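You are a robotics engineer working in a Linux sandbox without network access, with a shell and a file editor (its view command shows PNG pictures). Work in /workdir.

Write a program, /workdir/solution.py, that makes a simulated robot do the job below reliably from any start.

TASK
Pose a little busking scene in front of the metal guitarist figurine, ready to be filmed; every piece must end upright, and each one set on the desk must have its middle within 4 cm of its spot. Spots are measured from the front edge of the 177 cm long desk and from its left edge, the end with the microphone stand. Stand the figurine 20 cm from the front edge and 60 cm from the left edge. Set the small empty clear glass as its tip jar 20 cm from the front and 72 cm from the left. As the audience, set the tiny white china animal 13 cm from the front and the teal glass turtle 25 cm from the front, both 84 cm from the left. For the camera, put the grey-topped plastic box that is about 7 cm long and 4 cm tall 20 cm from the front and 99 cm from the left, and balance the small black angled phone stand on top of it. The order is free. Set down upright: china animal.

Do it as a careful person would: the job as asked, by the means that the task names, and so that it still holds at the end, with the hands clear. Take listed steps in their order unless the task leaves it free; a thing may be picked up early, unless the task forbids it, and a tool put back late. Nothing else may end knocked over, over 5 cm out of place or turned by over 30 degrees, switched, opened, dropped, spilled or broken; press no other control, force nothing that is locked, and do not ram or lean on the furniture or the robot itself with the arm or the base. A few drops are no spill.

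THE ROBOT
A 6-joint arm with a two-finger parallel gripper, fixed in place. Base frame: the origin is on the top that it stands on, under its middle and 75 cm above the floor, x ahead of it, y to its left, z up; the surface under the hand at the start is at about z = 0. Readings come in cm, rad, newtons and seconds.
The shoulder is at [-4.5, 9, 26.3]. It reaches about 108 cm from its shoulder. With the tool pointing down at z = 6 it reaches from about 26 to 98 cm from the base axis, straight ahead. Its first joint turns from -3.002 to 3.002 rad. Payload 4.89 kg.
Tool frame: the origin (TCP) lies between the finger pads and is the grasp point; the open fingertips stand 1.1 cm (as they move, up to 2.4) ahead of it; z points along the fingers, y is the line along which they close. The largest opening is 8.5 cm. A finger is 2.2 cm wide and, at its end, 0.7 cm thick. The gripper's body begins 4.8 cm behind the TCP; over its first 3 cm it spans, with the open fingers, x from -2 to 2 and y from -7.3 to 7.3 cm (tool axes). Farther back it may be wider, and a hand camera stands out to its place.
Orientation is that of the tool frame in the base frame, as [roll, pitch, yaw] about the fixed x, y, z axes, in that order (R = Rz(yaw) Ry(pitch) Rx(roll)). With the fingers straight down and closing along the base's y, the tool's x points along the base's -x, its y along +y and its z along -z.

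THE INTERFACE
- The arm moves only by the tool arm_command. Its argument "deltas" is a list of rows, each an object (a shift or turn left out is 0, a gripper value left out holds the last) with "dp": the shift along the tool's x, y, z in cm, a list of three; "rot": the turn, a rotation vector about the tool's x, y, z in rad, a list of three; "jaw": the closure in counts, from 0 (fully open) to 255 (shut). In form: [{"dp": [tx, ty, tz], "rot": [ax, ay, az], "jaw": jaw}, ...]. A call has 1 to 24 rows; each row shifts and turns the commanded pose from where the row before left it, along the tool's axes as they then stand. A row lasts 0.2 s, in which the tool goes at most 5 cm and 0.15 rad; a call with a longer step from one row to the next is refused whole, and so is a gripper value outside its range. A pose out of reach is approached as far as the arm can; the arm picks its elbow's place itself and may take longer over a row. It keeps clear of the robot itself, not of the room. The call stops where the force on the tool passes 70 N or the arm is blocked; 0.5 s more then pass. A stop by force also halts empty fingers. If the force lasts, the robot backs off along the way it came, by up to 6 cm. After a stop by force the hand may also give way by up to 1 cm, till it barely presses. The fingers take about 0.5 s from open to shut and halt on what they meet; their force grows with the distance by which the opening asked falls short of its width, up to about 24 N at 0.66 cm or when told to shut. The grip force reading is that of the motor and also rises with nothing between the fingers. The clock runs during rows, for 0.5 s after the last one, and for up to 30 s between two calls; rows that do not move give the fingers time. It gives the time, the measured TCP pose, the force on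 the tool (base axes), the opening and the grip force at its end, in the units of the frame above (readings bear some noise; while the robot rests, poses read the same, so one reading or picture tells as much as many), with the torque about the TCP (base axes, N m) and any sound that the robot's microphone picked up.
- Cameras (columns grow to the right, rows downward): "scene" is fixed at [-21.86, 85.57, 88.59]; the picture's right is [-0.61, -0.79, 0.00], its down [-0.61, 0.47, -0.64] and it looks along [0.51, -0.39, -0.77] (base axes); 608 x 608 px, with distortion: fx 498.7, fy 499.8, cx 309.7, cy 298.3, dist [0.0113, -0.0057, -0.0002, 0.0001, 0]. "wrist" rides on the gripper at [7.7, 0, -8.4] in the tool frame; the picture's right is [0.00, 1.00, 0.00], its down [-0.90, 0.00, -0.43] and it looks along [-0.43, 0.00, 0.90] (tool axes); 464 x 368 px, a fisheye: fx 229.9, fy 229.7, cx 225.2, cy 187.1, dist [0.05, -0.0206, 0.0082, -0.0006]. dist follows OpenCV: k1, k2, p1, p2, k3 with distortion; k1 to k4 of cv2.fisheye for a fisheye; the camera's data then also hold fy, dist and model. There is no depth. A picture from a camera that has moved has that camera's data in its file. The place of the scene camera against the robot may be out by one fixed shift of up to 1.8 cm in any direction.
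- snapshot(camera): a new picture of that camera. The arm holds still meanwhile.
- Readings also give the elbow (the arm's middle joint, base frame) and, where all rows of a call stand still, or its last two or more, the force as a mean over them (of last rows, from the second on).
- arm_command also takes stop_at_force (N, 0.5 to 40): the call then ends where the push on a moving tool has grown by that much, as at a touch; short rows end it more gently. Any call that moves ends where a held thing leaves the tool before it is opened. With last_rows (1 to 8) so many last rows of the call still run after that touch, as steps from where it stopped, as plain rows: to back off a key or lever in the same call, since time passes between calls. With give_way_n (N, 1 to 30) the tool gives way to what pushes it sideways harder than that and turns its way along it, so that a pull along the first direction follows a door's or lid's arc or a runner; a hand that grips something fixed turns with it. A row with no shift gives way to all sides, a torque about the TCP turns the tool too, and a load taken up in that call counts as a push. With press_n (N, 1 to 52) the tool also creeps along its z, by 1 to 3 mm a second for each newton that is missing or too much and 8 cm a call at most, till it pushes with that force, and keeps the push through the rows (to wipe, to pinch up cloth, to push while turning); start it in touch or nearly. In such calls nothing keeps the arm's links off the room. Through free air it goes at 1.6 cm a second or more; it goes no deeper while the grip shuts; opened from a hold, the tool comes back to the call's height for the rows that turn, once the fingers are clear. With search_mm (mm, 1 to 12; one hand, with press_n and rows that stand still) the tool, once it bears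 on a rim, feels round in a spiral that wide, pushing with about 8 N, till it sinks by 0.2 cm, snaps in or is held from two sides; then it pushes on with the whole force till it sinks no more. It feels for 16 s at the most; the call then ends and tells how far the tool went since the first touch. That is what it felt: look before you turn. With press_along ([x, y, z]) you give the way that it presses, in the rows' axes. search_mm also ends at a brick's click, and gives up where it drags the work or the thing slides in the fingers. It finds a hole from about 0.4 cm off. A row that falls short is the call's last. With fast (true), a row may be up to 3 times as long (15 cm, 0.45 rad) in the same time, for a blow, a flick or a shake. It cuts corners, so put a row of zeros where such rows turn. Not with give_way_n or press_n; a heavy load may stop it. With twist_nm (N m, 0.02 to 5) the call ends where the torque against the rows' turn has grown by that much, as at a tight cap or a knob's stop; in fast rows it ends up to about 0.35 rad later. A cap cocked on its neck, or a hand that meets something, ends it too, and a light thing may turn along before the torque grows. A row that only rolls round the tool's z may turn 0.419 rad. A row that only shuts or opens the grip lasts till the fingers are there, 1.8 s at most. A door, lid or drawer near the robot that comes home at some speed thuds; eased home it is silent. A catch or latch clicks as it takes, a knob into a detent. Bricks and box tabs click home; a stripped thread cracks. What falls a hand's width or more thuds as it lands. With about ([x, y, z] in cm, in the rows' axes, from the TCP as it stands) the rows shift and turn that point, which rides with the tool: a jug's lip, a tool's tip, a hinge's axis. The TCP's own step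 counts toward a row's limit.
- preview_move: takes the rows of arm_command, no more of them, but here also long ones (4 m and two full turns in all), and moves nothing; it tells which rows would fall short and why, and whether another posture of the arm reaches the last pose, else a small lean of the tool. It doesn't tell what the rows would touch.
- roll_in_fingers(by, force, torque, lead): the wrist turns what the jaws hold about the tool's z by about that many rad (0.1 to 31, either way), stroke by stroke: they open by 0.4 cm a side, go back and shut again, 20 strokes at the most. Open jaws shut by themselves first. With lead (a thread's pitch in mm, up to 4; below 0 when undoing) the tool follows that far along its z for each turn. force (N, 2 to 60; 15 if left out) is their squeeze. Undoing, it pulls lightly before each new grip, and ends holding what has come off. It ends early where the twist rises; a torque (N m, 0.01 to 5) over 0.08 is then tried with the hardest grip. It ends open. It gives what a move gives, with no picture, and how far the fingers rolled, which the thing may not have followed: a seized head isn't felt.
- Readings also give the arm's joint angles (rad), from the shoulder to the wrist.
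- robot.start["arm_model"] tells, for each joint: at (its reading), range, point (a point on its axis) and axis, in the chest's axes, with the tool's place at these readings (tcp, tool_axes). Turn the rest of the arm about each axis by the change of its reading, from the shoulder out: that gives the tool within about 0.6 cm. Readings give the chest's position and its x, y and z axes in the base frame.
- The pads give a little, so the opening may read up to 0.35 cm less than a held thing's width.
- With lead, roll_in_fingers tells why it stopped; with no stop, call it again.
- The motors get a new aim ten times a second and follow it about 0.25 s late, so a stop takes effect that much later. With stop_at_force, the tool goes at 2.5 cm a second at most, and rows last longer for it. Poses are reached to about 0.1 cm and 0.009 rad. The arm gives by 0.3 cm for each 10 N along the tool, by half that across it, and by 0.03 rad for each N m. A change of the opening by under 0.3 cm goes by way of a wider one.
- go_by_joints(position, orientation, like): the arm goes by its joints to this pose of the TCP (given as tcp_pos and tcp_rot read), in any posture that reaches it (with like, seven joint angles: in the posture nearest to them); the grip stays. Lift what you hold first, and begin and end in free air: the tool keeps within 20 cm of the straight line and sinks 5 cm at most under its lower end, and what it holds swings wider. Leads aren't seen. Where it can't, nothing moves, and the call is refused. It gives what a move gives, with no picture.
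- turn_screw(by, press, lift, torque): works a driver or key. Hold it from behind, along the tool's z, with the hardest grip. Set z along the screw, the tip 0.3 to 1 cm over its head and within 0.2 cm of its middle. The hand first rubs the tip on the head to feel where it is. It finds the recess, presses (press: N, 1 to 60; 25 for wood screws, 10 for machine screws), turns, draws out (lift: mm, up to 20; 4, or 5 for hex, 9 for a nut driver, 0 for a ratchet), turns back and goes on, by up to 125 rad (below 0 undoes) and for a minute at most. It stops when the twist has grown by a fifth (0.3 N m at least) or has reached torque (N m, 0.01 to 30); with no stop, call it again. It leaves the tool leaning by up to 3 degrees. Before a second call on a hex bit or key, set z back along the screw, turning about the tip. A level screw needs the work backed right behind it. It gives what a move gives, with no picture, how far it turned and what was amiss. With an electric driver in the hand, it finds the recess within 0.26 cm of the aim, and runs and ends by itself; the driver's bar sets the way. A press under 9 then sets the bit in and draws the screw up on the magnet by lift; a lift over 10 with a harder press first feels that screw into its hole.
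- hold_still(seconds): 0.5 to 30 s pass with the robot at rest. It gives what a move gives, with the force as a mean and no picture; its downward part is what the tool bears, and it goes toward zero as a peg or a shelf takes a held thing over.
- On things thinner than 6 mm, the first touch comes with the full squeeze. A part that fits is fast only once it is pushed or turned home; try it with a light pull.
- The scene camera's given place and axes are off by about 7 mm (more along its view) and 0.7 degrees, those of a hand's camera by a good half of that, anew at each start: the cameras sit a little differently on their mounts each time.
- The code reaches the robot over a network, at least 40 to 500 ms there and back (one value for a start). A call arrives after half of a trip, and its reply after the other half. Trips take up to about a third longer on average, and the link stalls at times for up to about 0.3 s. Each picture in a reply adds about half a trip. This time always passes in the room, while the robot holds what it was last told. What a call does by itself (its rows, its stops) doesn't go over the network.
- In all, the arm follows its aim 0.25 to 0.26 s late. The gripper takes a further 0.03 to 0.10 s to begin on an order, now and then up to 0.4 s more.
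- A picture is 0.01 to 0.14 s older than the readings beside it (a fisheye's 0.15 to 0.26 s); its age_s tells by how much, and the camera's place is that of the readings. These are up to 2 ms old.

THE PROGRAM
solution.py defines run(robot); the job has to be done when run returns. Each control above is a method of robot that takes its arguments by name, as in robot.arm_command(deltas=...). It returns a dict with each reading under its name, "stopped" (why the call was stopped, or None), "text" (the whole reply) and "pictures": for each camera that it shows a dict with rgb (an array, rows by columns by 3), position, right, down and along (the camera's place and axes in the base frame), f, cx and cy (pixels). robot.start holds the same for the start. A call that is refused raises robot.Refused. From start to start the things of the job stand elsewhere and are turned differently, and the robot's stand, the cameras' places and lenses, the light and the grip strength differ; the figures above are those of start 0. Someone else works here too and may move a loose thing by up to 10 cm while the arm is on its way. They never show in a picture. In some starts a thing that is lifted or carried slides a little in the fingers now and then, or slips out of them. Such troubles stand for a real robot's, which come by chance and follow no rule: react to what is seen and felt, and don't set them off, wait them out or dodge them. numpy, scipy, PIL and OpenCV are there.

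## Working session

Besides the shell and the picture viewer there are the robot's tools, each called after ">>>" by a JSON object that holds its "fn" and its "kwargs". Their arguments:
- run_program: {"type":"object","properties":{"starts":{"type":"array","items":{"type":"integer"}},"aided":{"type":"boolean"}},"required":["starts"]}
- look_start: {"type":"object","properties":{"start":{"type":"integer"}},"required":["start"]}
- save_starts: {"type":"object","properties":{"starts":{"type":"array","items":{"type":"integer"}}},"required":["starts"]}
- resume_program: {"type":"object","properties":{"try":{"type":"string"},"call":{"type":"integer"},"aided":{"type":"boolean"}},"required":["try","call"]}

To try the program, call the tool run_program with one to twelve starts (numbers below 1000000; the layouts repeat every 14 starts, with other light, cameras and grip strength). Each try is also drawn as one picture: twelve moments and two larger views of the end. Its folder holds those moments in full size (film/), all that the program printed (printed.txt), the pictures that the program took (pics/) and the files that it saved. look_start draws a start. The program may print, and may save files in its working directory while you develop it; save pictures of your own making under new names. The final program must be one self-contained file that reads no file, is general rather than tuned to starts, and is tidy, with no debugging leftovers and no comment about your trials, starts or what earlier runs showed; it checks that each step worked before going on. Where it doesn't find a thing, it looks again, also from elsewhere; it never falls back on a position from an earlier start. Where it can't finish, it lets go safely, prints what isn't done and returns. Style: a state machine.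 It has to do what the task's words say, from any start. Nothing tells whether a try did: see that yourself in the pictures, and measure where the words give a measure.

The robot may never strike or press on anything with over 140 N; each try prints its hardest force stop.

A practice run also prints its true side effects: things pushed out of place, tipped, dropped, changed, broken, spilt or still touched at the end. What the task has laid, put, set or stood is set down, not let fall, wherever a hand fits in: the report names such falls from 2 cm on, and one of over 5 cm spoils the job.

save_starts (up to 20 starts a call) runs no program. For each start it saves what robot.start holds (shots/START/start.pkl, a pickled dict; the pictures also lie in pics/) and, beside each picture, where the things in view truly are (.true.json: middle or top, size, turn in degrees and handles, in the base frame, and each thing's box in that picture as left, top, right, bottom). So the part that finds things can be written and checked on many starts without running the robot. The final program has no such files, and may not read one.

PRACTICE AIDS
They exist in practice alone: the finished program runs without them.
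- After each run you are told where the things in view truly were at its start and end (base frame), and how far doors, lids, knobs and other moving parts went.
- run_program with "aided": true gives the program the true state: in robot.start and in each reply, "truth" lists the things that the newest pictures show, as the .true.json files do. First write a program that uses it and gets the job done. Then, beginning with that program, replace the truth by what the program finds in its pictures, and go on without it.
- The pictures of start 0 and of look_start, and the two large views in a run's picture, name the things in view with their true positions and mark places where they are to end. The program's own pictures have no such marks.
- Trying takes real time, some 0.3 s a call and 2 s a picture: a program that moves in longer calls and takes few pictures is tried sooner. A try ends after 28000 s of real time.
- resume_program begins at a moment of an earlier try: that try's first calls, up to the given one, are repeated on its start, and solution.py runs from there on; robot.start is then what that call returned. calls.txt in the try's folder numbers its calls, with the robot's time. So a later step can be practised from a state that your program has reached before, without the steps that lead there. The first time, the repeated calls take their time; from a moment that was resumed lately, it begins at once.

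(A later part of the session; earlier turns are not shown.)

```bash
cd /workdir && cat src/55_sight.py src/70_plan.py src/80_scene.py
```

```text
# ---------------------------------------------------------------- finding things in pictures


def likeness(thing, view, points, cell, desk):
    """How much the view looks like the thing at a grid of points, and whether it shows them."""
    tones, seen = view.sample(view.tones, points)
    tones = tones - desk.astype(np.float32)
    bare = np.float32(seen & (np.linalg.norm(tones[..., 1:], axis=-1) < 0.09))
    window = (int(13 / cell), int(13 / cell))
    ground = cv2.blur(tones * bare[..., None], window) / (cv2.blur(bare, window)[..., None] + 0.01)
    return np.float32(thing.look(tones - ground, tones)), seen


def better_part(values, counted):
    """The mean of the better two thirds of the counted values, since a thing is often hidden from some views."""
    ranked = -np.sort(np.where(counted, -values, np.inf), axis=0)
    share = np.maximum(np.ceil(counted.sum(0) * 2 / 3), min(len(values), 2))
    taken = np.isfinite(ranked) & (np.arange(len(values)).reshape((-1,) + (1,) * (values.ndim - 1)) < share)
    return np.where(taken, ranked, 0).sum(0) / share


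def blob_places(thing, views, desk, low, high, level, cell=0.4):
    """Places on a level where the views agree on patches of the thing's colour and size, with their strengths."""
    xs, ys = np.arange(low[0], high[0], cell), np.arange(low[1], high[1], cell)
    floor, strength = lattice(xs, ys, [level]).reshape(len(xs), len(ys), 3), 0.0
    for height, radius in thing.blobs:
        alike, seen = map(np.array, zip(*[likeness(thing, view, floor + height * Z, cell, desk) for view in views]))
        inner, outer = ([cv2.GaussianBlur(layer, None, size * radius / cell) for layer in alike]
                        for size in (0.45, 1.3))
        strength += better_part(np.array(inner) - outer, seen) / len(thing.blobs)
    peaks = (strength == ndimage.maximum_filter(strength, int(3 / cell))) & (strength > 0.05)
    return list(zip(strength[peaks], floor[peaks]))


class Patch:
    """A view redrawn round one place, on a square that faces the camera."""

    SIZE = 96

    def __init__(self, view, thing, centre, desk, others):
        self.eye, self.cell = place(view.pose), (2.6 * thing.radius + 3) / self.SIZE
        self.distance, along = np.linalg.norm(centre - self.eye), unit(centre - self.eye)
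        right = unit(np.cross(view.pose[:3, 1], along))
        self.axes = np.array([right, np.cross(along, right), along]).T
        offsets = (np.dstack(np.meshgrid(range(self.SIZE), range(self.SIZE))) - self.SIZE / 2) * self.cell
        self.alike, seen = likeness(thing, view, centre + offsets @ self.axes.T[:2], self.cell, desk)
        for other in others:
            if other.height > thing.height or np.linalg.norm(other.centre - self.eye) < self.distance:
                seen &= cv2.dilate(self.drawn(other.parts, other.pose), np.ones((3, 3))) == 0
        self.seen, self.band = np.float32(seen), min(0.3 * thing.radius, 0.6) / self.cell
        self.cover = cv2.GaussianBlur(self.seen, None, self.band) + 1e-3

    def drawn(self, parts, pose):
        mask = np.zeros((self.SIZE, self.SIZE), np.uint8)
        local = (apply(pose, np.vstack(parts)) - self.eye) @ self.axes
        pixels = local[:, :2] * self.distance / self.cell / np.maximum(local[:, 2:], 2.0) + self.SIZE / 2
        for corners in np.split(np.int32(16 * pixels.clip(-900, 900)), np.cumsum([len(part) for part in parts[:-1]])):
            if len(corners):
                cv2.fillConvexPoly(mask, cv2.convexHull(corners), 1, shift=4)
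        return mask

    def match(self, parts, pose):
        """How much of the outline is in sight, how much of that shows, and the seen share of the shape."""
        whole = self.drawn(parts, pose)
        mask = whole * self.seen
        weights = mask - self.seen * cv2.GaussianBlur(mask, None, self.band) / self.cover
        return np.vdot(weights, mask), np.vdot(weights, self.alike), mask.sum() / (whole.sum() + 1.0)


class Sighting:
    """What some views show of a thing at about one place."""

    def __init__(self, thing, views, centre, desk, others):
        self.thing = thing
        near = sorted(views, key=lambda view: np.linalg.norm(place(view.pose) - centre))
        shown = [view for view in near if view.sample(view.usable, centre[None, None])[1].all() or len(views) == 1]
        self.patches = [Patch(view, thing, centre, desk, others) for view in shown[:8]]

    def matches(self, pose):
        return np.reshape([patch.match(self.thing.face or self.thing.parts, pose) for patch in self.patches], (-1, 3)).T

    def merit(self, pose):
        outline, shown, _ = self.matches(pose)
        return np.sum(shown / np.sqrt(np.maximum(outline, 0) + 5))

    def quality(self, pose):
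        """The share of the outline that the views show: near 1 for the thing itself in its true pose."""
        outline, shown, share = self.matches(pose)
        return float(better_part(shown / (outline + 1), share > 0.4)) if self.patches else 0.0

    def fitted(self, pose, freedoms, step=0.6):
        """The best pose near this one, by ever smaller steps; of shifts x, y, z and turns x, y, z only the free."""
        best, moves = self.merit(pose), np.vstack([np.eye(6)[list(freedoms)], -np.eye(6)[list(freedoms)]])
        for _ in range(40):
            before = best
            for move in step * moves:
                centre = apply(pose, [self.thing.heart])[0]
                trial = shift(centre + move[:3]) @ turn(move[3:], 90 / self.thing.radius) @ shift(-centre) @ pose
                merit = self.merit(trial)
                if merit > best:
                    best, pose = merit, trial
            step = step / 2 if best == before else step
            if step < 0.03:
                break
        return pose

    def best_of(self, turns, centre, freedoms):
        """The best fit that starts from one of these turns, tried about the centre and again about the fitted one."""
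        fits = []
        for count in (2, 4):
            poses = shift(centre) @ turns @ shift(-self.thing.heart)
            order = np.argsort([-self.merit(pose) for pose in poses])
            fits += [self.fitted(pose, freedoms) for pose in poses[order[:count]]]
            centre = apply(max(fits, key=self.merit), [self.thing.heart])[0]
        return max(fits, key=self.merit)


def likely_poses(thing, views, desk, others, low, high, levels, may_lie):
    """The thing's likeliest poses within a part of the room, each with its quality, the best first."""
    feet = [foot for level in levels for _, foot in sorted(blob_places(thing, views, desk, low, high, level),
                                                           key=lambda found: -found[0])[:4]]
    fits = []
    for foot in feet:
        if all(np.linalg.norm(foot - place(other.pose)) > 2.5 for other in others):
            sighting = Sighting(thing, views, foot + thing.heart[2] * Z, desk, others)
            freedoms = [0, 1] + [2] * bool(foot[2] > 10) + [5] * (thing.symmetry > 15)
            pose = sighting.best_of(turn(Z, np.arange(0, thing.symmetry, 20)), foot + thing.heart[2] * Z, freedoms)
            fits.append((sighting.quality(pose), pose, sighting))
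    fits.sort(key=lambda fit: -fit[0])
    for index, (quality, pose, sighting) in enumerate(fits[:2] if may_lie and fits and fits[0][0] < 0.75 else []):
        turns = (turn(Z, np.arange(0, 360, 20))[:, None] @ thing.rests).reshape(-1, 4, 4)
        lying = sighting.best_of(turns, apply(pose, [thing.heart])[0], range(6))
        if lying[2, 2] < 0.9 and sighting.merit(lying) > 1.06 * sighting.merit(pose):
            fits[index] = (sighting.quality(lying), lying, sighting)
    return sorted((fit[:2] for fit in fits), key=lambda fit: -fit[0])


# ---------------------------------------------------------------- keeping clear


class Obstacles:
    """Points of the room's surfaces over a level floor, and the ways between them."""

    def __init__(self, arm, points, floor=0.0):
        self.arm, self.floor = arm, floor
        self.tree = cKDTree(points)

    def distance(self, poses, balls, cap):
        """For each pose, how near the balls come to a point; anything beyond the cap counts as the cap."""
        centres, nearest = apply(poses, balls[:, :3]), np.full(poses.shape[:-2], float(cap))
        for radius in np.unique(balls[:, 3]):
            found = self.tree.query(centres[..., balls[:, 3] == radius, :], distance_upper_bound=cap + radius)[0]
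            nearest = np.minimum(nearest, found.min(-1) - radius)
        return nearest

    def over_floor(self, poses, balls):
        return (apply(poses, balls[:, :3])[..., 2] - balls[:, 3]).min(-1) - self.floor

    def clearance(self, poses, balls, cap):
        """The same for the balls and the arm's links together; far below zero where the arm cannot go."""
        _, allowed, links = self.arm.posture(poses)
        found = self.tree.query(links, distance_upper_bound=cap + LINK_RADIUS)[0]
        beside_links = np.minimum(found, links[..., 2]).min(-1) - LINK_RADIUS
        return np.where(allowed, np.minimum(self.distance(poses, balls, cap), beside_links), -9.0)

    def route(self, start, end, balls, margin, detours=True):
        """Straight legs that keep the margin, or near their ends the room that there is; None if there are none."""
        def room(poses):
            return np.minimum(self.clearance(poses, balls, margin), 2 * self.over_floor(poses, balls))

        ends = np.stack([start, end])
        at_ends = np.maximum(room(ends), -0.5) - 0.15

        def leg(a, b):
            poses = self.arm.line(a, b)
            if poses is None:
                return None
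            apart = np.linalg.norm(place(poses)[:, None] - place(ends), axis=-1)
            needed = np.minimum((at_ends + 0.12 * apart).min(1), margin)
            return poses if all(np.all(room(poses[k::3]) >= needed[k::3]) for k in (1, 2, 3)) else None

        def ways_out(pose):
            ways = []
            for back in (0 * Z, -4 * pose[:3, 2], -8 * pose[:3, 2], -6 * Y, -14 * Y):
                first = leg(pose, shift(back) @ pose)
                for rise in (0, 2, 4.5, 8, 12, 18, 26) if first is not None else ():
                    second = leg(first[-1], shift(rise * Z) @ first[-1])
                    if second is None:
                        break
                    ways.append(([first, second], np.linalg.norm(back) + rise + 2 * bool(rise) + 2 * back.any()))
            return ways

        direct = leg(start, end)
        if direct is not None:
            return [direct]
        pairs = sorted(product(ways_out(start), ways_out(end)), key=lambda pair: pair[0][1] + pair[1][1]
                       + np.linalg.norm(place(pair[0][0][1][-1] - pair[1][0][1][-1])))
        for (out, _), (back, _) in pairs[:120] + pairs[120::6]:
            across = leg(out[1][-1], back[1][-1])
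            if across is not None:
                return [poses for poses in (*out, across, back[1][::-1], back[0][::-1])
                        if not np.allclose(poses[0], poses[-1])]
        for heading in range(0, 360, 90) if detours else ():
            hub = tool_pose(OPEN_AIR, heading)
            halves = [self.route(a, b, balls, margin, False) for a, b in ((start, hub), (hub, end))]
            if None not in halves:
                return halves[0] + halves[1]
        return None

    def viewpoints(self, eye, target, balls):
        """Tool poses that put the camera at the eye and the target well in its picture, the handiest first."""
        heading, lean = lattice(range(0, 360, 15), range(-60, 61, 10)).T
        poses = tool_pose(0 * Z, heading, lean)
        poses = shift(eye - poses[:, :3, :3] @ CAMERA_PLACE) @ poses
        off = np.degrees(np.arccos((poses[:, :3, :3] @ BEST_SIGHT @ unit(target - eye)).clip(-1, 1)))
        poses, off = poses[off < 28], off[off < 28]
        room = np.minimum(self.clearance(poses, balls, 5), self.over_floor(poses, balls))
        travel = np.abs(self.arm.posture(poses)[0] - self.arm.posture(self.arm.aim)[0])[:, 3:].sum(1)
        order = np.argsort((off / 12) ** 2 + travel + (5 - room) ** 2)
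        return poses[order[room[order] > 2]]


@dataclass
class Plan:
    """How a thing is taken and where it is put."""
    grasp: np.ndarray           # the tool in the thing's frame
    pick: np.ndarray
    put: np.ndarray
    load: np.ndarray            # the hand and the thing as balls in the tool frame

    @staticmethod
    def raised(pose):
        """Drawn back along the fingers till the thing is off its support."""
        return pose @ shift(LIFT / min(pose[2, 2], -0.5) * Z)


def cramped(obstacles, poses, thing):
    """The cost of moving the fingers in, closing them and raising the hand at each pose; inf where there is no room."""
    wide, narrow = hand_balls(thing.opening), hand_balls(thing.width)
    cost = np.where(obstacles.over_floor(poses, narrow) > 0.1, 0.0, np.inf)
    for back, balls in ((0, wide), (0, narrow), (1.2, wide), (2.5, wide), (4.5, wide), (STANDOFF, wide)):
        padded = balls + np.outer(np.where(balls[:, 2] < -3, 0.4, 0), [0, 0, 0, 1])
        left = np.isfinite(cost)
        room = obstacles.clearance(poses[left] @ shift(-back * Z), padded, 1.2)
        cost[left] = np.where(room > -0.35, np.maximum(cost[left], 5 * (1.2 - room) ** 2), np.inf)
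    return cost + 2 * (1 + poses[:, 2, 2]) + 30 * poses[:, 2, 1] ** 2


def plans_for(thing, goals, goal_costs, at_pick, at_put):
    """Ways to take the thing and put it at one of the goals, the roomiest first."""
    picks, costs = thing.grasps()
    grasps, costs = np.linalg.inv(thing.pose) @ picks, costs + cramped(at_pick, picks, thing)
    body = thinned(thing.points, 0.8)
    body = np.c_[body, np.full(len(body), 0.2)]
    room = at_put.distance(shift(LIFT * Z) @ goals, body, 1.5)
    goals, goal_costs = goals[room > 0.3], (goal_costs + 5 * (1.5 - room) ** 2)[room > 0.3]
    goals, goal_costs = goals[np.argsort(goal_costs)[:100]], np.sort(goal_costs)[:100]
    if len(goals) == 0:
        return
    costs[at_put.over_floor(goals[0] @ grasps, hand_balls(thing.width)) < 0.1] = np.inf
    order, options = np.argsort(costs)[:np.isfinite(costs).sum()], []
    for index in order[:16].tolist() + order[16:400:12].tolist():
        puts = goals @ grasps[index]
        if options and costs[index] > min(options)[0] + 2:
            break
        rolled = np.abs(at_put.arm.posture(puts)[0] - at_put.arm.posture(picks[index])[0])[:, 5]
        totals = costs[index] + goal_costs + cramped(at_put, puts, thing) + 0.3 * rolled
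        options += [(totals[best], index, best) for best in np.argsort(totals)[:3] if np.isfinite(totals[best])]
    for _, index, best in sorted(options)[:8]:
        held = np.c_[apply(np.linalg.inv(grasps[index]), body[:, :3]), body[:, 3]]
        yield Plan(grasps[index], picks[index], goals[best] @ grasps[index], np.vstack([hand_balls(thing.width), held]))


# ---------------------------------------------------------------- what is known of the room


class Scene:
    """The pictures so far, the room's surfaces and the places of the things."""

    def __init__(self, arm):
        self.arm, self.things = arm, things_of_the_job()
        self.views, self.mount, self.surfaces = [], np.eye(4), np.empty((0, 3))
        self.desk = None

    def named(self, name):
        return next(thing for thing in self.things if thing.name == name)

    def known(self, but=None):
        return [thing for thing in self.things if thing.pose is not None and thing is not but]

    def picture(self):
        shown = self.arm.robot.snapshot(camera="wrist")["pictures"]["wrist"]
        self.views.append(View(shown, self.arm.frame @ self.arm.pose, self.arm.opening))
        self.pose_views()
        return self.views[-1]

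    def pose_views(self):
        for view in self.views:
            view.pose = np.linalg.inv(self.arm.frame) @ view.reported @ self.mount

    def calibrate(self):
        self.mount = mount_error(self.views[:40])
        self.pose_views()

    def adopt_frame(self, frame):
        self.arm.adopt_frame(frame)
        self.pose_views()

    def front_frame(self, under_hand):
        """A frame with x along the desk's front edge, which is the long edge near the robot's stand."""
        base = self.arm.base
        self.desk = desk_tone(self.views, base, under_hand)
        normal, distance, length = longest_edge(
            self.views, self.desk, under_hand - 100, under_hand + 100, np.arange(0, 360, 0.5), base, (3, 30))
        return shift(base + distance * normal) @ turn(Z, heading_of(normal) + 90) if length > 30 else None

    def corner_frame(self):
        """The frame of the desk's front left corner, from the frame of its front edge."""
        base = self.arm.base
        self.desk = desk_tone(self.views, base, base * X - 100 * X + 10 * Y)
        normal, distance, length = longest_edge(
            self.views, self.desk, (-DESK_LENGTH, -8), (0, 8), np.arange(267, 273, 0.1), base, (3, 30), 0.25)
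        _, left, depth = longest_edge(
            self.views, self.desk, (-DESK_LENGTH, 1), (0, 26), [heading_of(normal) - 90], base, (40, DESK_LENGTH), 0.25)
        frame = shift(base + distance * normal) @ turn(Z, heading_of(normal) + 90) @ shift(-left * X)
        return frame if length > 30 and depth > 8 else None

    def scan(self, views, nearest, cell, wanted):
        """Maps a part of the room anew, all but the things whose places are known."""
        points = scanned_surfaces([view.without(self.known()) for view in views], nearest, cell,
                                  lambda found: wanted(found) & (found[:, 2] > 0.9))
        self.surfaces = np.vstack([self.surfaces[~wanted(self.surfaces)], points[points[:, 2] > 1.3]])

    @property
    def shelf(self):
        """The height at which most of the raised surfaces lie."""
        return np.argmax(np.bincount(np.rint(self.surfaces[self.surfaces[:, 2] > 18, 2]).astype(int), minlength=1))

    def tall_parts(self):
        """What stands well above the shelf, such as a plain screen, is taken to go on upward unseen."""
        tall = thinned(self.surfaces[self.surfaces[:, 2] > self.shelf + 8.5], 1.0)
        tall = tall[cKDTree(tall).query(tall, 5)[0][:, -1] < 2.2]
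        return thinned(np.vstack([tall + rise * Z for rise in range(1, 32)]), 1.0)

    def obstacles(self, but=None, floor=0.0):
        """All that the hand must avoid; a floor stands in for the mapped surfaces up to its height."""
        points = [self.surfaces[self.surfaces[:, 2] > floor + 0.8], self.tall_parts()]
        if floor > 10:
            low = points[0][points[0][:, 2] < floor + 4]
            points += [low[low[:, 2] > floor + 0.8 + drop] - drop * Z for drop in np.arange(0.5, 3.2, 0.5)]
        points += [apply(thing.last_pose if thing.pose is None else thing.pose, thing.points) for thing in self.things
                   if thing is not but and not (thing.pose is None and thing.last_pose is None)]
        return Obstacles(self.arm, np.vstack(points), floor)

    def lose(self, thing, pose=None):
        thing.last_pose = thing.pose if pose is None else pose
        thing.pose, thing.studied = None, False

    def find(self, thing, views, near=None, reach=0.0):
        """Looks for a thing within reach of a place, or else all over the desk and the shelf."""
        low, high, levels = (20, 0), (self.arm.base[0] - 8, 90 if thing.shelved else 55), [0]
        if near is not None:
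            low, high = near[:2] - reach, near[:2] + reach
        if thing.shelved and (near is None or near[2] > 10):
            levels = [self.shelf + 0.6] + [0] * (near is None)
        box = self.named("box")
        if thing.name == "phone stand" and box.upright and near is not None:
            levels.append(box.height)
        fits = likely_poses(thing, views, self.desk, self.known(thing), low, high, levels, near is not None)
        if fits and fits[0][0] > SURE:
            thing.pose = fits[0][1]
        elif thing.pose is not None:
            self.lose(thing)

    def unchanged(self, view, target=None, held=None):
        """Whether all that a picture shows near the hand is where it was. What is not has to be found anew."""
        gone = []
        for thing in self.known(held):
            sighting = Sighting(thing, [view], thing.centre, self.desk, self.known(thing))
            if np.linalg.norm(thing.centre - place(view.pose)) > 32 or sighting.matches(thing.pose)[2, 0] < 0.5:
                continue
            pose = sighting.fitted(thing.pose, (0, 1), 0.3)
            if sighting.quality(pose) < 0.8 * SURE or np.linalg.norm(place(pose - thing.pose)) > 0.7:
                gone.append(thing)
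            elif thing is target:
                thing.pose = pose
        for thing in gone:
            self.lose(thing)
        return not gone

    def is_placed(self, thing):
        if not thing.upright:
            return False
        if thing.name == "phone stand":
            box = self.named("box")
            return (self.is_placed(box) and abs(thing.support - box.height) < 1
                    and np.linalg.norm((thing.centre - box.centre)[:2]) < 1.8)
        return thing.support < 1 and np.linalg.norm(thing.centre[:2] - thing.spot) < 2.8

    def goals(self, thing):
        """Poses in which the thing would count as placed, and their costs."""
        if thing.name == "phone stand":
            return self.named("box").pose @ shift(self.named("box").height * Z) @ turn(Z, [0, 180]), np.zeros(2)
        offsets = np.vstack([0 * Z, toward(np.arange(0, 360, 60)), 2 * toward(np.arange(30, 390, 60))])
        return self.resting(thing, np.eye(4), offsets + (*thing.spot, 0), 2 * np.linalg.norm(offsets, axis=1), 10)

    def parking(self, thing):
        """Poses on the desk away from all spots, standing or lying as the thing now does, and their costs."""
        places = lattice(np.arange(44, 112, 4), np.arange(8, 40, 4), [0])
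        places = places[cKDTree([other.spot for other in self.things]).query(places[:, :2])[0] > 10]
        room = self.obstacles(thing).distance(shift(places + 5 * Z), np.zeros((1, 4)), 12)
        return self.resting(thing, thing.pose, places, 0.05 * np.linalg.norm(places - thing.centre, axis=1) - room, 45)

    @staticmethod
    def resting(thing, pose, places, costs, step):
        """The thing, tilted as in the pose, with its middle over each place and turned every way."""
        middle, lowest = apply(pose, [thing.middle])[0], apply(pose, thing.corners)[:, 2].min()
        turned = turn(Z, np.arange(0, 360, step)) @ shift((-middle[0], -middle[1], -lowest)) @ pose
        return (shift(places)[:, None] @ turned).reshape(-1, 4, 4), np.repeat(costs, len(turned))
```

```bash
cd /workdir && cat src/90_job.py
```

```text
# ---------------------------------------------------------------- the state machine

MAX_TRIES = 7
FREE_SPEED, CARRY_SPEED = 4.5, 2.0      # cm a row


class State(Enum):
    FIND_FRONT = auto()
    FIND_LEFT = auto()
    SURVEY = auto()
    CHOOSE = auto()
    SEARCH = auto()
    STUDY = auto()
    REACH = auto()
    APPROACH = auto()
    GRASP = auto()
    LIFT = auto()
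    CARRY = auto()
    SET_DOWN = auto()
    RELEASE = auto()
    REVIEW = auto()
    RECOVER = auto()
    FINISH = auto()
    DONE = auto()


class Job:
    """Each state is the method of its name: it does one step, checks it and returns the next state."""

    def __init__(self, robot):
        self.arm = Arm(robot)
        self.scene = Scene(self.arm)
        self.thing = self.plan = self.grip = None
        self.start, self.to_park, self.reviewed = self.arm.aim, False, False
        self.resume, self.troubles, self.wariness = State.FIND_FRONT, 0, 0.0

    def run(self):
        state = State.FIND_FRONT
        while state is not State.DONE:
            try:
                state = getattr(self, state.name.lower())()
            except Trouble as trouble:
                print(f"{state.name.lower()}: {trouble}")
                self.troubles += 1
                state = State.DONE if state is State.FINISH else State.RECOVER

    # -- shared moves

    def empty_route(self, pose):
        hand = hand_balls(round(min(max(self.arm.opening, 0.0), FULL_OPENING), 1))
        return self.scene.obstacles().route(self.arm.aim, pose, hand, 2.0 + self.wariness)

    def travel(self, legs, speed):
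        for poses in legs:
            if self.arm.follow(poses, speed):
                self.wariness = min(self.wariness + 1.0, 3.0)
                self.arm.slide(-2 * unit(place(poses[-1] - poses[0]) + 1e-6 * Z), 0.5, stop_at_force=8)
                raise Trouble("the move was stopped on its way")

    def look(self, stations):
        """A picture from each eye toward its target, as far as the arm gets there."""
        if self.arm.opening < FULL_OPENING - 0.3:
            self.rise()
            self.arm.set_opening(FULL_OPENING)
        views = []
        for eye, target in np.array(stations, float):
            poses = self.scene.obstacles().viewpoints(eye, target, hand_balls(FULL_OPENING))
            legs = next(filter(self.arm.approves, filter(None, map(self.empty_route, poses[:4]))), None)
            if legs:
                self.travel(legs, FREE_SPEED)
                views.append(self.scene.picture())
        return views

    def rise(self):
        """Draws the hand back along its fingers till it has room to open."""
        poses = self.arm.aim @ shift(np.outer([0, 3, 6, 9, 12], -Z))
        room = self.scene.obstacles().clearance(poses, hand_balls(FULL_OPENING), 1.5)
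        if np.argmax(room) > 0:
            self.arm.slide(place(poses[np.argmax(room)] - poses[0]), 1.5)

    # -- finding the desk and the things

    def find_front(self):
        """Looks all round from where the hand starts; each further time from a little nearer the robot."""
        arm, scene, under_hand = self.arm, self.scene, place(self.start) * [1, 1, 0]
        station = shift(6 * self.troubles * unit(arm.base - under_hand)) @ self.start
        for spin in (0, 90, 180, 270):
            poses = arm.line(arm.aim, station @ turn(Z, spin))
            if poses is not None:
                self.travel([poses], FREE_SPEED)
                scene.picture()
        scene.calibrate()
        frame = scene.front_frame(under_hand)
        if frame is None:
            raise Trouble("the desk's front edge is not to be seen")
        scene.adopt_frame(frame)
        self.resume = State.FIND_LEFT
        return State.FIND_LEFT

    def find_left(self):
        base, front = self.arm.base[0], 14 - 4 * self.troubles
        self.look([((base - left, front, 45), (base - left - aside, 18, 0))
                   for left, aside in ((30, 0), (44, 0), (58, 0), (72, 8), (86, 16))])
        self.scene.calibrate()
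        frame = self.scene.corner_frame()
        if frame is None:
            raise Trouble("the desk's left edge is not to be seen")
        self.scene.adopt_frame(frame)
        self.resume = State.SURVEY
        return State.SURVEY

    def survey(self):
        """Maps the desk and the shelf and looks for all the things."""
        scene, again = self.scene, self.resume is State.CHOOSE
        first = len(scene.views) if again else 0
        self.look([((u, v, 45), (u, v + 2, 0)) for v in (14, 34)[not again:] for u in (58, 72, 86, 100, 114)]
                  + [((u, v, z), (u - 6, 74, 28)) for u, v, z in ((104, 46, 56), (93, 48, 48), (82, 46, 56),
                                                                  (71, 48, 48), (62, 42, 56), (58, 36, 47))])
        scene.calibrate()
        views = scene.views[first:]
        for thing in scene.things:
            if not thing.shelved and thing.pose is None:
                scene.find(thing, views)
        scene.scan(views, 20, 0.6, lambda points: np.linalg.norm((points - self.arm.base)[:, :2], axis=1) > 12)
        for thing in scene.things:
            thing.studied = False
            if thing.shelved and thing.pose is None:
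                scene.find(thing, views)
        self.resume = State.CHOOSE
        return State.CHOOSE

    def choose(self):
        """Lost things come first, then those on the desk from left to right, then those on the shelf."""
        scene, self.to_park = self.scene, False
        left = [thing for thing in sorted(scene.things, key=lambda thing: (thing.shelved, thing.spot[0]))
                if not scene.is_placed(thing) and thing.tries < MAX_TRIES]
        lost = [thing for thing in left if thing.pose is None]
        if not scene.is_placed(scene.named("box")):
            left = [thing for thing in left if thing.name != "phone stand"]
        if not lost and not left:
            return State.FINISH if self.reviewed else State.REVIEW
        self.reviewed, self.thing = False, (lost + left)[0]
        if lost:
            return State.SEARCH
        return State.STUDY if self.thing.support > 10 and not self.thing.studied else State.REACH

    def search(self):
        """Looks for a thing round the place where it last was; failing that, everywhere."""
        thing = self.thing
        if thing.last_pose is not None:
            last = place(thing.last_pose)
            if last[2] > 10:
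                self.scene.find(thing, self.look_closely(last), last, 12)
            if thing.pose is None:
                below = np.array([last[0], min(last[1], 50), 0])
                eyes = below + 10 * toward([0, 90, 180, 270]) + (thing.height + 26) * Z
                self.scene.find(thing, self.look([(eye, below) for eye in eyes]), below, 16)
        if thing.pose is not None:
            return State.CHOOSE
        thing.tries += 2
        return State.SURVEY

    def look_closely(self, target):
        return self.look([(target + offset, target + 1.5 * Z) for offset in (
            (14, -9, 25), (7, -9, 25), (0, -9, 25), (-6, -9, 25), (-2, -15, 18), (5, -15, 18), (12, -15, 18))])

    def study(self):
        """Looks at a thing from near by and maps its surroundings finely."""
        scene, thing, target = self.scene, self.thing, place(self.thing.pose)
        views = self.look_closely(target)
        scene.calibrate()
        scene.find(thing, views, target, 4)
        if thing.pose is not None:
            scene.scan(views, 13, 0.3, lambda points: np.linalg.norm(points - target, axis=1) < 20)
            thing.studied = True
        return State.CHOOSE

    # -- moving one thing

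    def carry_route(self, start, plan):
        return self.scene.obstacles(self.thing).route(start, plan.raised(plan.put), plan.load, 1.2 + self.wariness)

    def reach(self):
        """Plans the whole move, brings the hand before the thing and looks whether all is still as planned."""
        arm, scene, thing = self.arm, self.scene, self.thing
        thing.tries += 1
        self.rise()
        arm.set_opening(thing.opening)
        goals = scene.parking(thing) if self.to_park else scene.goals(thing)
        for plan in plans_for(thing, *goals, scene.obstacles(thing, thing.support), scene.obstacles(thing)):
            onward = self.carry_route(plan.raised(plan.pick), plan)
            legs = onward and self.empty_route(plan.pick @ shift(-STANDOFF * Z))
            if legs and arm.approves([*legs, plan.pick[None], *onward, plan.put[None]]):
                break
        else:
            return self.make_room()
        self.travel(legs, FREE_SPEED)
        self.plan = plan
        return State.APPROACH if self.still_as_planned() else State.CHOOSE

    def still_as_planned(self):
        if self.scene.unchanged(self.scene.picture(), self.thing):
            self.plan.pick = self.thing.pose @ self.plan.grasp
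            return True
        print(f"something near the {self.thing.name} is no longer where it was")
        return False

    def approach(self):
        """Brings the fingertips to just before the thing and takes a last look."""
        arm, thing, grasp = self.arm, self.thing, self.plan.grasp
        short = tip_ahead(thing.opening) + 0.8 - apply(np.linalg.inv(grasp), thing.corners)[:, 2].min()
        self.feel_toward(self.plan.pick @ shift(-min(short, STANDOFF - 1) * Z), 0.5)
        if self.still_as_planned():
            return State.GRASP
        arm.slide((short - STANDOFF) * arm.aim[:3, 2], 1.5)
        return State.CHOOSE

    def feel_toward(self, pose, speed):
        """Moves in gently, first sideways onto the line of the fingers; it counts as there if it all but gets there."""
        arm = self.arm
        way, ahead = place(pose - arm.pose), pose[:3, 2]
        path = shift([0 * Z, way - 0.8 * (way @ ahead) * ahead, way]) @ arm.aim
        if arm.follow(path, speed, stop_at_force=4) and np.linalg.norm(place(pose - arm.pose)) > 0.35:
            self.back_out()
            raise Trouble(f"the fingers met something on their way to the {self.thing.name}")

    def make_room(self):
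        """With no way to move a thing, parks the one that is in its way or else looks at it anew."""
        thing = self.thing
        print(f"there is no room to move the {thing.name}")

        def apart(other):
            return min(np.linalg.norm(other.centre[:2] - where) for where in (thing.centre[:2], thing.spot))

        near = [other for other in self.scene.known(thing)
                if apart(other) < 11 and not self.scene.is_placed(other) and other.tries < MAX_TRIES]
        if near and not self.to_park:
            self.thing, self.to_park = min(near, key=apart), True
            return State.REACH
        return State.STUDY

    def grasp(self):
        arm, thing = self.arm, self.thing
        self.feel_toward(self.plan.pick, 0.3)
        arm.set_opening(thing.width - thing.squeeze, 0.35)
        self.grip = arm.opening
        if not max(thing.width - thing.squeeze + 0.1, thing.width - 0.5) < self.grip < thing.width + 0.6:
            self.back_out()
            raise Trouble(f"the fingers did not close on the {thing.name} as they should")
        return State.LIFT

    def back_out(self):
        """Opens and leaves along the fingers; where the thing now is has to be seen anew."""
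        held, self.grip = self.grip is not None, None
        if held:
            self.arm.set_opening(self.thing.opening, 0.6)
        self.scene.lose(self.thing, self.arm.aim @ np.linalg.inv(self.plan.grasp) if held else None)
        self.arm.slide(-STANDOFF * self.arm.aim[:3, 2], 1.5)

    @property
    def holding(self):
        return self.grip is not None and self.arm.opening > self.thing.width - self.thing.squeeze + 0.08

    def lift(self):
        arm, plan = self.arm, self.plan
        stopped = arm.slide(place(plan.raised(plan.pick) - plan.pick), 0.4, stop_at_force=15)
        if stopped or not self.holding or arm.opening < self.grip - 0.25:
            if self.holding:
                arm.slide(place(plan.pick - arm.pose), 0.3, stop_at_force=2.5)
            self.back_out()
            raise Trouble(f"the {self.thing.name} did not come up with the hand")
        return State.CARRY

    def carry(self):
        legs = self.carry_route(self.arm.aim, self.plan)
        if legs is None:
            raise Trouble(f"there is no way to carry the {self.thing.name}")
        for poses in legs:
            stopped = self.arm.follow(poses, CARRY_SPEED)
            if not self.holding:
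                self.arm.hold_still(1.0)
                self.back_out()
                raise Trouble(f"the {self.thing.name} slipped out of the fingers")
            if stopped:
                raise Trouble(f"the {self.thing.name} met something on its way")
        self.thing.pose = self.arm.pose @ np.linalg.inv(self.plan.grasp)
        if not self.spot_is_ready():
            raise Trouble(f"the spot for the {self.thing.name} is no longer ready")
        return State.SET_DOWN

    def spot_is_ready(self):
        """Looks from over the spot whether something has been moved, and if so whether that matters."""
        scene, thing, plan, view = self.scene, self.thing, self.plan, self.scene.picture()
        if scene.unchanged(view, held=thing) or plan.put is plan.pick:
            return True
        for other in scene.things:
            if other.pose is None and other.last_pose is not None:
                scene.find(other, [view], place(other.last_pose), 12)
        clear = scene.obstacles(thing).distance(plan.raised(plan.put), plan.load, 1.0) > 0.2
        box, over = scene.named("box"), plan.put @ np.linalg.inv(plan.grasp)
        return clear and (place(over)[2] < 3 or box.upright and np.linalg.norm(place(over - box.pose)[:2]) < 1)

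    def set_down(self):
        arm, put = self.arm, self.plan.put
        path = np.stack([arm.aim, shift(0.6 * Z) @ put, shift(-0.9 * Z) @ put])
        touched = arm.follow(path, 0.2, stop_at_force=2.5)
        if self.holding and not touched:
            arm.slide((LIFT + 0.9) * Z, 0.5)
            raise Trouble(f"nothing was felt under the {self.thing.name}")
        return State.RELEASE

    def release(self):
        arm, thing = self.arm, self.thing
        thing.pose = self.plan.put @ np.linalg.inv(self.plan.grasp)
        arm.set_opening(thing.opening, 0.4)
        self.grip = None
        if arm.slide(-STANDOFF * arm.aim[:3, 2], 1.2):
            raise Trouble(f"the hand was stopped as it left the {thing.name}")
        self.scene.unchanged(self.scene.picture(), thing)
        return State.CHOOSE

    # -- endings

    def review(self):
        views = self.look([((u, v, 38), (u, 20, 3)) for u, v in ((100, 12), (90, 30), (78, 10), (66, 28))])
        for thing in self.scene.known():
            if thing.support < 10:
                self.scene.find(thing, views, place(thing.pose), 5)
        self.reviewed = True
        return State.CHOOSE

    def recover(self):
        """Takes a held thing back to where it came from, or failing that sets it down right below."""
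        if self.holding and self.plan.put is not self.plan.pick:
            self.plan.put = self.plan.pick
            return State.CARRY
        if self.grip is not None:
            if self.holding:
                self.arm.slide(-place(self.arm.aim)[2] * Z, 0.3, stop_at_force=2.5)
            self.back_out()
        return self.resume if self.troubles < (25 if self.resume is State.CHOOSE else 4) else State.FINISH

    def finish(self):
        undone = [thing.name for thing in self.scene.things if not self.scene.is_placed(thing)]
        print(f"not done: {', '.join(undone)}" if undone else "the scene is set")
        if self.resume is State.CHOOSE:
            self.rise()
        return State.DONE


def run(robot):
    Job(robot).run()
```

```bash
cd /workdir && cat dev/log.py dev/lib.py dev/q1.py dev/q5.py dev/q6.py dev/q8.py dev/q9.py; ls runs shots
```

```text
# ======== dev logging
import pickle, time, sys, traceback
NAMES={'guitarist figurine':'guitarist figurine','small glass':'glass','project box':'box','phone stand':'phone stand','teal glass turtle':'turtle','small china animal':'china animal'}
LOG=dict(views=[],events=[],maps=[]); TRUE={}; RAW={}; CTX=dict(state='',job=None)
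def truth_frame(T):
    x=[x for x in T if x['name']=='desk front strip'][0]
    return shift([*x['top'][:2],0])@turn(Z,x['yaw'])@shift([-87,-14.5,0])
def note(*a):
    j=CTX['job']; s='%6.1f %5.0f %-9s '%(j.arm.reading['time'],time.process_time(),CTX['state'])+' '.join(str(np.round(x,2)) if isinstance(x,(np.ndarray,float)) else str(x) for x in a)
    LOG['events'].append(s); open('events.txt','a').write(s+'\n')
def take_truth(T):
    for x in T or []:
        if x['name'] not in NAMES and 'centre' in x and x['name'] in RAW and np.linalg.norm(np.subtract(x['centre'],RAW[x['name']]['centre']))>.4 and CTX['job']: note('OTHER-MOVED',x['name'],place(np.linalg.inv(LOG['F'])@shift(RAW[x['name']]['centre'])),place(np.linalg.inv(LOG['F'])@shift(x['centre'])))
        RAW[x['name']]=x
        n=NAMES.get(x['name'])
        if n:
            p=shift([*x['centre'][:2],x['foot_top_z'][0]])@turn(Z,x['yaw'])
            if n=='guitarist figurine': p=p@shift([-1.38,.05,0])@turn(Z,23.5)
            if n=='turtle': p=p@shift([-1.1,0,0])
            j=CTX['job']
            if n in TRUE and j and np.linalg.norm(place(p-TRUE[n][0]))>.4 and not (j.thing is not None and j.thing.name==n and j.grip is not None):
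                Fi=np.linalg.inv(LOG['F']); note('TRUE-MOVED',n,place(Fi@TRUE[n][0]),place(Fi@p),'tilt',x['tilt'])
            TRUE[n]=(p,x['tilt'])
class Spy:
    def __init__(s,r): s.r=r; s.start=r.start; s.Refused=r.Refused
    def preview_move(s,**k):
        try: o=s.r.preview_move(**k)
        except s.Refused as e: note('preview refused',str(e)[:100]); raise
        if 'would fall short' in o: note('preview short',o['would fall short'][-130:])
        return o
    def hold_still(s,**k): return s.r.hold_still(**k)
    def arm_command(s,**k):
        o=s.r.arm_command(**k); take_truth(o.get('truth'))
        if o['stopped']: note('stopped',o['stopped'][:70],place(np.linalg.inv(CTX['job'].arm.frame)@shift(o['tcp_pos'])),o['wrist_force'],o['opening'])
        for key in o:
            if key.startswith('out of reach'): note('SHORT',o[key][:120])
        if 'jaw' in k['deltas'][-1]: note('jaw',k['deltas'][-1]['jaw'],o['opening'],o['gripper_force'],o['wrist_force'])
        return o
    def snapshot(s,**k):
        o=s.r.snapshot(**k); take_truth(o.get('truth')); j=CTX['job']; pic=dict(o['pictures']['wrist']); pic['rgb']=cv2.imencode('.png',np.asarray(pic['rgb']))[1]
        LOG['views'].append(dict(pic=pic,tool=j.arm.frame@j.arm.pose,opening=j.arm.opening,state=CTX['state'],thing=j.thing and j.thing.name,true=dict(TRUE),
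            shown=[NAMES[x['name']] for x in o.get('truth') or [] if x['name'] in NAMES],belief={t.name:j.arm.frame@t.pose for t in j.scene.known()},frame=j.arm.frame,time=j.arm.reading['time']))
        return o
def wrap(name):
    f=getattr(Job,name)
    def g(self):
        CTX['state']=name
        try: r=f(self)
        except Trouble as e: note('TROUBLE',e); raise
        t=self.thing; extra=[]
        if name in('survey','study'): LOG['maps'].append((name,self.arm.frame,self.scene.surfaces.astype(np.float32)))
        if name=='reach' and r is State.APPROACH:
            p=self.plan; G=p.pick; note('plan pick',place(G),'z',G[:3,2],'x',G[:3,0],'inobj',place(p.grasp),'put',place(p.put),'z',p.put[:3,2])
        if t is not None and t.pose is not None and t.name in TRUE and name in('reach','approach','study','search','release'):
            T=np.linalg.inv(self.arm.frame)@TRUE[t.name][0]; extra=['err',place(t.pose-T),'yaw',(heading_of(t.pose[:3,0])-heading_of(T[:3,0])+180)%360-180,'tilt',TRUE[t.name][1]]
        if name in('grasp','lift','carry','set_down') and self.plan: extra=['open',self.arm.opening,'F',self.arm.reading['wrist_force'],'at',place(self.arm.pose-(self.plan.pick if name in('grasp','lift') else self.plan.put)),'tilt',TRUE.get(t.name,(0,0))[1]]
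        if name!='choose': note('->',r.name,t and t.name,*extra)
        return r
    setattr(Job,name,g)
for _s in State:
    if _s is not State.DONE: wrap(_s.name.lower())
_lp=likely_poses
def likely_poses(thing,views,*a):
    r=_lp(thing,views,*a); note('find',thing.name,len(views),' | '.join('%.2f (%.1f,%.1f,%.1f)%s'%(q,*place(p),'' if p[2,2]>.95 else ' LYING') for q,p in r[:3])); return r
_un=Scene.unchanged
def _unchanged(self,view,target=None,held=None):
    out=[]
    for t in self.known():
        s=Sighting(t,[view],t.centre,self.desk,self.known(t))
        if np.linalg.norm(t.centre-place(view.pose))<32 and s.matches(t.pose)[2,0]>.5:
            p=s.fitted(t.pose,(0,1),.3); out.append('%s%s %.2f/%.2f'%('*'*(t is held),t.name[:5],s.quality(p),np.linalg.norm(place(p-t.pose))))
    r=_un(self,view,target,held); note('check',r,', '.join(out)); return r
Scene.unchanged=_unchanged
_cf=Scene.corner_frame
def _corner(self):
    f=_cf(self)
    if f is not None and 'F' in LOG: E=np.linalg.inv(LOG['F'])@self.arm.frame@f; note('frame',apply(E,[[60,20,0],[99,20,0]])[:,:2].ravel(),self.desk)
    return f
Scene.corner_frame=_corner
def run(robot):
    if robot.start.get('truth'): LOG['F']=truth_frame(robot.start['truth']); take_truth(robot.start['truth'])
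    LOG['start']={k:v for k,v in robot.start.items() if k not in('pictures','text')}
    job=CTX['job']=Job(Spy(robot))
    try: job.run()
    finally:
        LOG['frame']=job.arm.frame; LOG['mount']=job.scene.mount; pickle.dump(LOG,open('log.pkl','wb'))
import sys,glob,json,pickle,time,os
sys.path.insert(0,'/workdir/dev')
from mont import mont
def _src(upto='89'):
    for f in sorted(glob.glob('/workdir/src/*.py')):
        if os.path.basename(f)[:2]<=upto: exec(compile(open(f).read(),f,'exec'),globals())
_src()
np.set_printoptions(precision=2,suppress=True,linewidth=160)
def truth_things(start): return json.load(open(f'/workdir/shots/{start%14}/pics/000_scene.true.json'))['things']+json.load(open(f'/workdir/shots/{start%14}/pics/000_wrist.true.json'))['things']
def truth_frame(T):
    x=[x for x in T if x['name']=='desk front strip'][0]
    return shift([*x['top'][:2],0])@turn(Z,x['yaw'])@shift([-87,-14.5,0])
CAM=shift([7.7,0,-8.4]); CAM[:3,:3]=np.array([[0,1,0],unit([-.902,0,-.431]),unit([-.431,0,.902])]).T
def oldviews(run,start,n=24):
    F=truth_frame(truth_things(start)); out=[]
    for f in sorted(glob.glob(f'/workdir/runs/{run}/pics/*wrist.png'))[:n]:
        j=json.load(open(f[:-3]+'json')); j['rgb']=cv2.imread(f)[...,::-1]
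        p=shift(j['position']); p[:3,:3]=np.array([j['right'],j['down'],j['along']]).T
        out.append(View(j,p@np.linalg.inv(CAM),8.5))
    return F,out
def save(ims,cols,scale=1.,name='a'):
    mont([np.ascontiguousarray(i[...,::-1]) if i.ndim==3 else i for i in ims],f'/workdir/pics/{name}.png',cols,scale)
def loadlog(run,calibrated=True):
    L=pickle.load(open(f'/workdir/runs/{run}/log.pkl','rb')); Fi=np.linalg.inv(L['F'] if 'F' in L else L['frame']); V=[]
    for v in L['views']:
        p=dict(v['pic']); p['rgb']=cv2.imdecode(p['rgb'],1); w=View(p,v['tool'],v['opening']); w.pose=Fi@w.reported@L['mount']
        w.state,w.thing,w.time,w.shown,w.tool,w.opening=v['state'],v['thing'],v['time'],v['shown'],Fi@v['tool'],v['opening']
        w.true={n:(Fi@p,t) for n,(p,t) in v['true'].items()}; w.belief={n:Fi@p for n,p in v['belief'].items()}; V.append(w)
    return L,V
def crop(v,p,half=4.,size=220,img=None):
    c=v.project(np.array(p,float)); r=half/np.linalg.norm(np.array(p)-place(v.pose))*230; k=size/2/r
    M=np.array([[k,0,size/2-k*c[0]],[0,k,size/2-k*c[1]]]); return cv2.warpAffine(v.rgb if img is None else img,M,(size,size),flags=cv2.INTER_CUBIC),M

def tone_of(L,V): return desk_tone(V[:9],apply(np.linalg.inv(L['F']),[[6,0,0]])[0],np.array([25.,10,0]))
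def err(t,pose,T):
    d=place(pose-T); y=(heading_of(pose[:3,0])-heading_of(T[:3,0])+t.symmetry/2)%t.symmetry-t.symmetry/2
    return '%5.2f %5.2f %5.2f %4.0f'%(*d,y)

class FakeRobot:
    class Refused(Exception): pass
    def __init__(s,start): s.start=start
def scene_of(L,V):
    arm=Arm(FakeRobot(L['start'])); arm.adopt_frame(L['F']); S=Scene(arm); S.desk=tone_of(L,V)
    n,Fr,P=L['maps'][0]; S.surfaces=apply(np.linalg.inv(L['F'])@Fr,P); return S
from lib import *
def err(t,pose,T):
    d=place(pose-T); y=(heading_of(pose[:3,0])-heading_of(T[:3,0])+t.symmetry/2)%t.symmetry-t.symmetry/2
    return '%5.2f %5.2f %5.2f %4.0f'%(*d,y)
if __name__=='__main__':
  for r in sys.argv[1:] or ('013_start0','013_start2','013_start9'):
    L,V=loadlog(r); b=apply(np.linalg.inv(L['F']),[[6,0,0]])[0]; tone=desk_tone(V[:4],b,place(V[0].tool)*[1,1,0]); print(r,tone)
    W=[v for v in V[:22] if v.state in('find_front','find_left','survey')]; found=[]
    for t in things_of_the_job():
        t0=time.time(); T=W[-1].true[t.name][0]
        fits=standing_fits(t,W,tone,found,(20,0),(125,90 if t.shelved else 55),[0,24.5] if t.shelved else [0],5)
        print('  %-18s'%t.name,'%.1fs'%(time.time()-t0),err(t,fits[0][1],T),' | '.join('%.2f (%.0f,%.0f,%.0f)'%(q,*place(p)) for q,p in fits))
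        t.pose=fits[0][1]; found.append(t)
from lib import *
T={t.name:t for t in things_of_the_job()}
for t in T.values(): print(t.name,len(t.rests),[np.round(r[2,:3],1).tolist() for r in t.rests[:7]])
t=T['china animal']; ims=[]
for r,k in (('013_start2',6),('013_start9',0),('013_start2',0),('013_start0',0)):
    L,V=loadlog(r); tone=tone_of(L,V); W=[v for v in V if v.state in('study','search') and v.thing==t.name]; print(len(W),[v.state[:2] for v in W]); W=W[k:][:7]; P=W[0].true[t.name][0]; c=place(P); t0=time.time()
    fits=likely_poses(t,W,tone,[],c[:2]-10,c[:2]+10,[24.7],True)
    print(r,c,W[0].true[t.name][1],'%.0fs'%(time.time()-t0),' | '.join('%.2f (%.1f,%.1f,%.1f) up %.2f'%(q,*place(p),p[2,2]) for q,p in fits))
    P=fits[0][1]; print(P[2],apply(P,t.corners)[:,2].min())
    for v in W:
        im,M=crop(v,apply(P,[t.heart])[0],3,220)
        for p in t.parts: cv2.polylines(im,[cv2.convexHull(np.rint((v.project(apply(P,p))@M[:,:2].T+M[:,2])*16).astype(np.int32))],True,(0,255,0),1,cv2.LINE_AA,4)
        ims.append(im)
    ims+=[im*0]*(7-len(W))
save(ims[:14],7)
from lib import *
def obox(c,s,yaw): return apply(shift(c)@turn(Z,yaw),dense(-np.array(s)/2,np.array(s)/2,.1))
def dense(lo,hi,c):
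    P=lattice(*[spread([a],[b],c)[:,0] for a,b in zip(lo,hi)]); return P[np.any(np.isclose(P,lo)|np.isclose(P,hi),1)]
TRUEO=dict(riser=obox((56,72.2,26.9),(4,3,3.1),12),mon=dense((40,77,32.3),(81.2,78,50),.3),pipe=np.vstack([hoop(1.1,z)+(46.8,71.5,0) for z in np.arange(24,37.3,.2)]))
def report(p,t):
    G=p.pick; h=heading_of(G[:3,2]); cl={k:min(Obstacles(None,P).distance(G@shift(-b*Z),hand_balls(t.opening),3) for b in (0,.5,1,2,3,5)).round(2) for k,P in TRUEO.items()}
    pin=apply(np.linalg.inv(p.grasp),t.pinches)[0]
    return 'head %4.0f lean %2.0f camz %.1f aside %.2f depth %.2f put-lean %2.0f'%(h,np.degrees(np.arccos(-G[2,2])),G[2,0],pin[0],tip_ahead(t.width)-pin[2],np.degrees(np.arccos(-p.put[2,2])))+''.join(' %s %.2f'%kv for kv in cl.items())
if __name__=='__main__':
  for r,k in (('013_start0',0),('013_start9',0),('013_start2',0),('013_start2',6)):
    L,V=loadlog(r); S=scene_of(L,V); t=S.named('china animal'); W=[v for v in V if v.state in('study','search') and v.thing==t.name][k:][:7]; c=place(W[0].true[t.name][0])
    for o in S.things:
        if o is not t: o.pose=W[0].true[o.name][0]
    S.find(t,W,c,5); S.scan(W,13,.3,lambda p:np.linalg.norm(p-c,axis=1)<20); t0=time.time()
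    pickle.dump((t.pose,S.surfaces),open(f'/tmp/st_{r}_{k}.pkl','wb'))
    P=list(plans_for(t,*S.goals(t),S.obstacles(t,t.support),S.obstacles(t))); print(r,k,place(t.pose),len(P),'%.0fs'%(time.time()-t0))
    if not P: P=list(plans_for(t,*S.parking(t),S.obstacles(t,t.support),S.obstacles(t))); print('parking',len(P))
    for p in P[::3]: print('  ',report(p,t))
from q6 import *
r,k='013_start2',6
L,V=loadlog(r); S=scene_of(L,V); t=S.named('china animal'); t.pose,S.surfaces=pickle.load(open(f'/tmp/st_{r}_{k}.pkl','rb'))
print(t.pose,apply(t.pose,t.pinches),t.support)
G,c=t.grasps(); print(len(G)); O=S.obstacles(t,t.support); fl=O.over_floor(G,hand_balls(t.width)); print((fl>.1).sum(),(fl>-.1).sum())
k=fl>-.1; G,c,fl=G[k],c[k],fl[k]
room=np.min([O.clearance(G@shift(-b*Z),hand_balls(t.opening),1.2) for b in (0,1.2,2.5,4.5)],0)
tr=np.min([Obstacles(None,np.vstack(list(TRUEO.values()))).distance(G@shift(-b*Z),hand_balls(t.opening),1.2) for b in (0,1.2,2.5,4.5)],0)
for key in (room,tr):
  for i in np.argsort(-key)[:5]: print(np.round(heading_of(G[i,:3,1])),np.round(heading_of(G[i,:3,2])),np.degrees(np.arccos(-G[i,2,2])).round(),'cost',c[i].round(1),'floor',fl[i].round(2),'room',room[i].round(2),'true',tr[i].round(2))
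from s2 import hmap
Q=S.surfaces; cc=t.centre; W=[v for v in V if v.state in('study','search') and v.thing==t.name][6:13]
save([cv2.resize(hmap(Q[Q[:,2]<31],cc[:2]-(8,7),cc[:2]+(8,7),.3,24,30),(450,400),interpolation=0),cv2.resize(crop(W[3],cc,9,450)[0],(450,400)),cv2.resize(crop(W[1],cc,9,450)[0],(450,400))],3)
from lib import *
ims=[]
for r in ('015_start17','015_start14'):
    L,V=loadlog(r); tone=tone_of(L,V); T={t.name:t for t in things_of_the_job()}
    for v in V:
        if v.state=='approach' and v.thing in('china animal',):
            t=T[v.thing]; t.pose=v.belief[t.name]; S=Sighting(t,[v],t.centre,tone,[]); p=S.patches[0]; off=(np.dstack(np.meshgrid(range(96),range(96)))-48)*p.cell
            ims+=[v.sample(v.rgb,t.centre+off@p.axes.T[:2])[0],np.dstack([p.alike*255,p.alike*255*p.seen,p.drawn(t.parts,t.pose)*200]).astype(np.uint8)]; print(S.quality(t.pose),S.matches(t.pose).T)
    del V
save(ims,8,2)
runs:
002_start6
003_start0
004_start0
005_start0
006_start0
007_start0
008_start1
008_start2
008_start6
009_start0
010_start0
011_start0
012_start0
013_start0
013_start2
013_start9
014_start2
015_start14
015_start17

shots:
0
1
10
11
12
13
2
3
4
5
6
7
8
9
```

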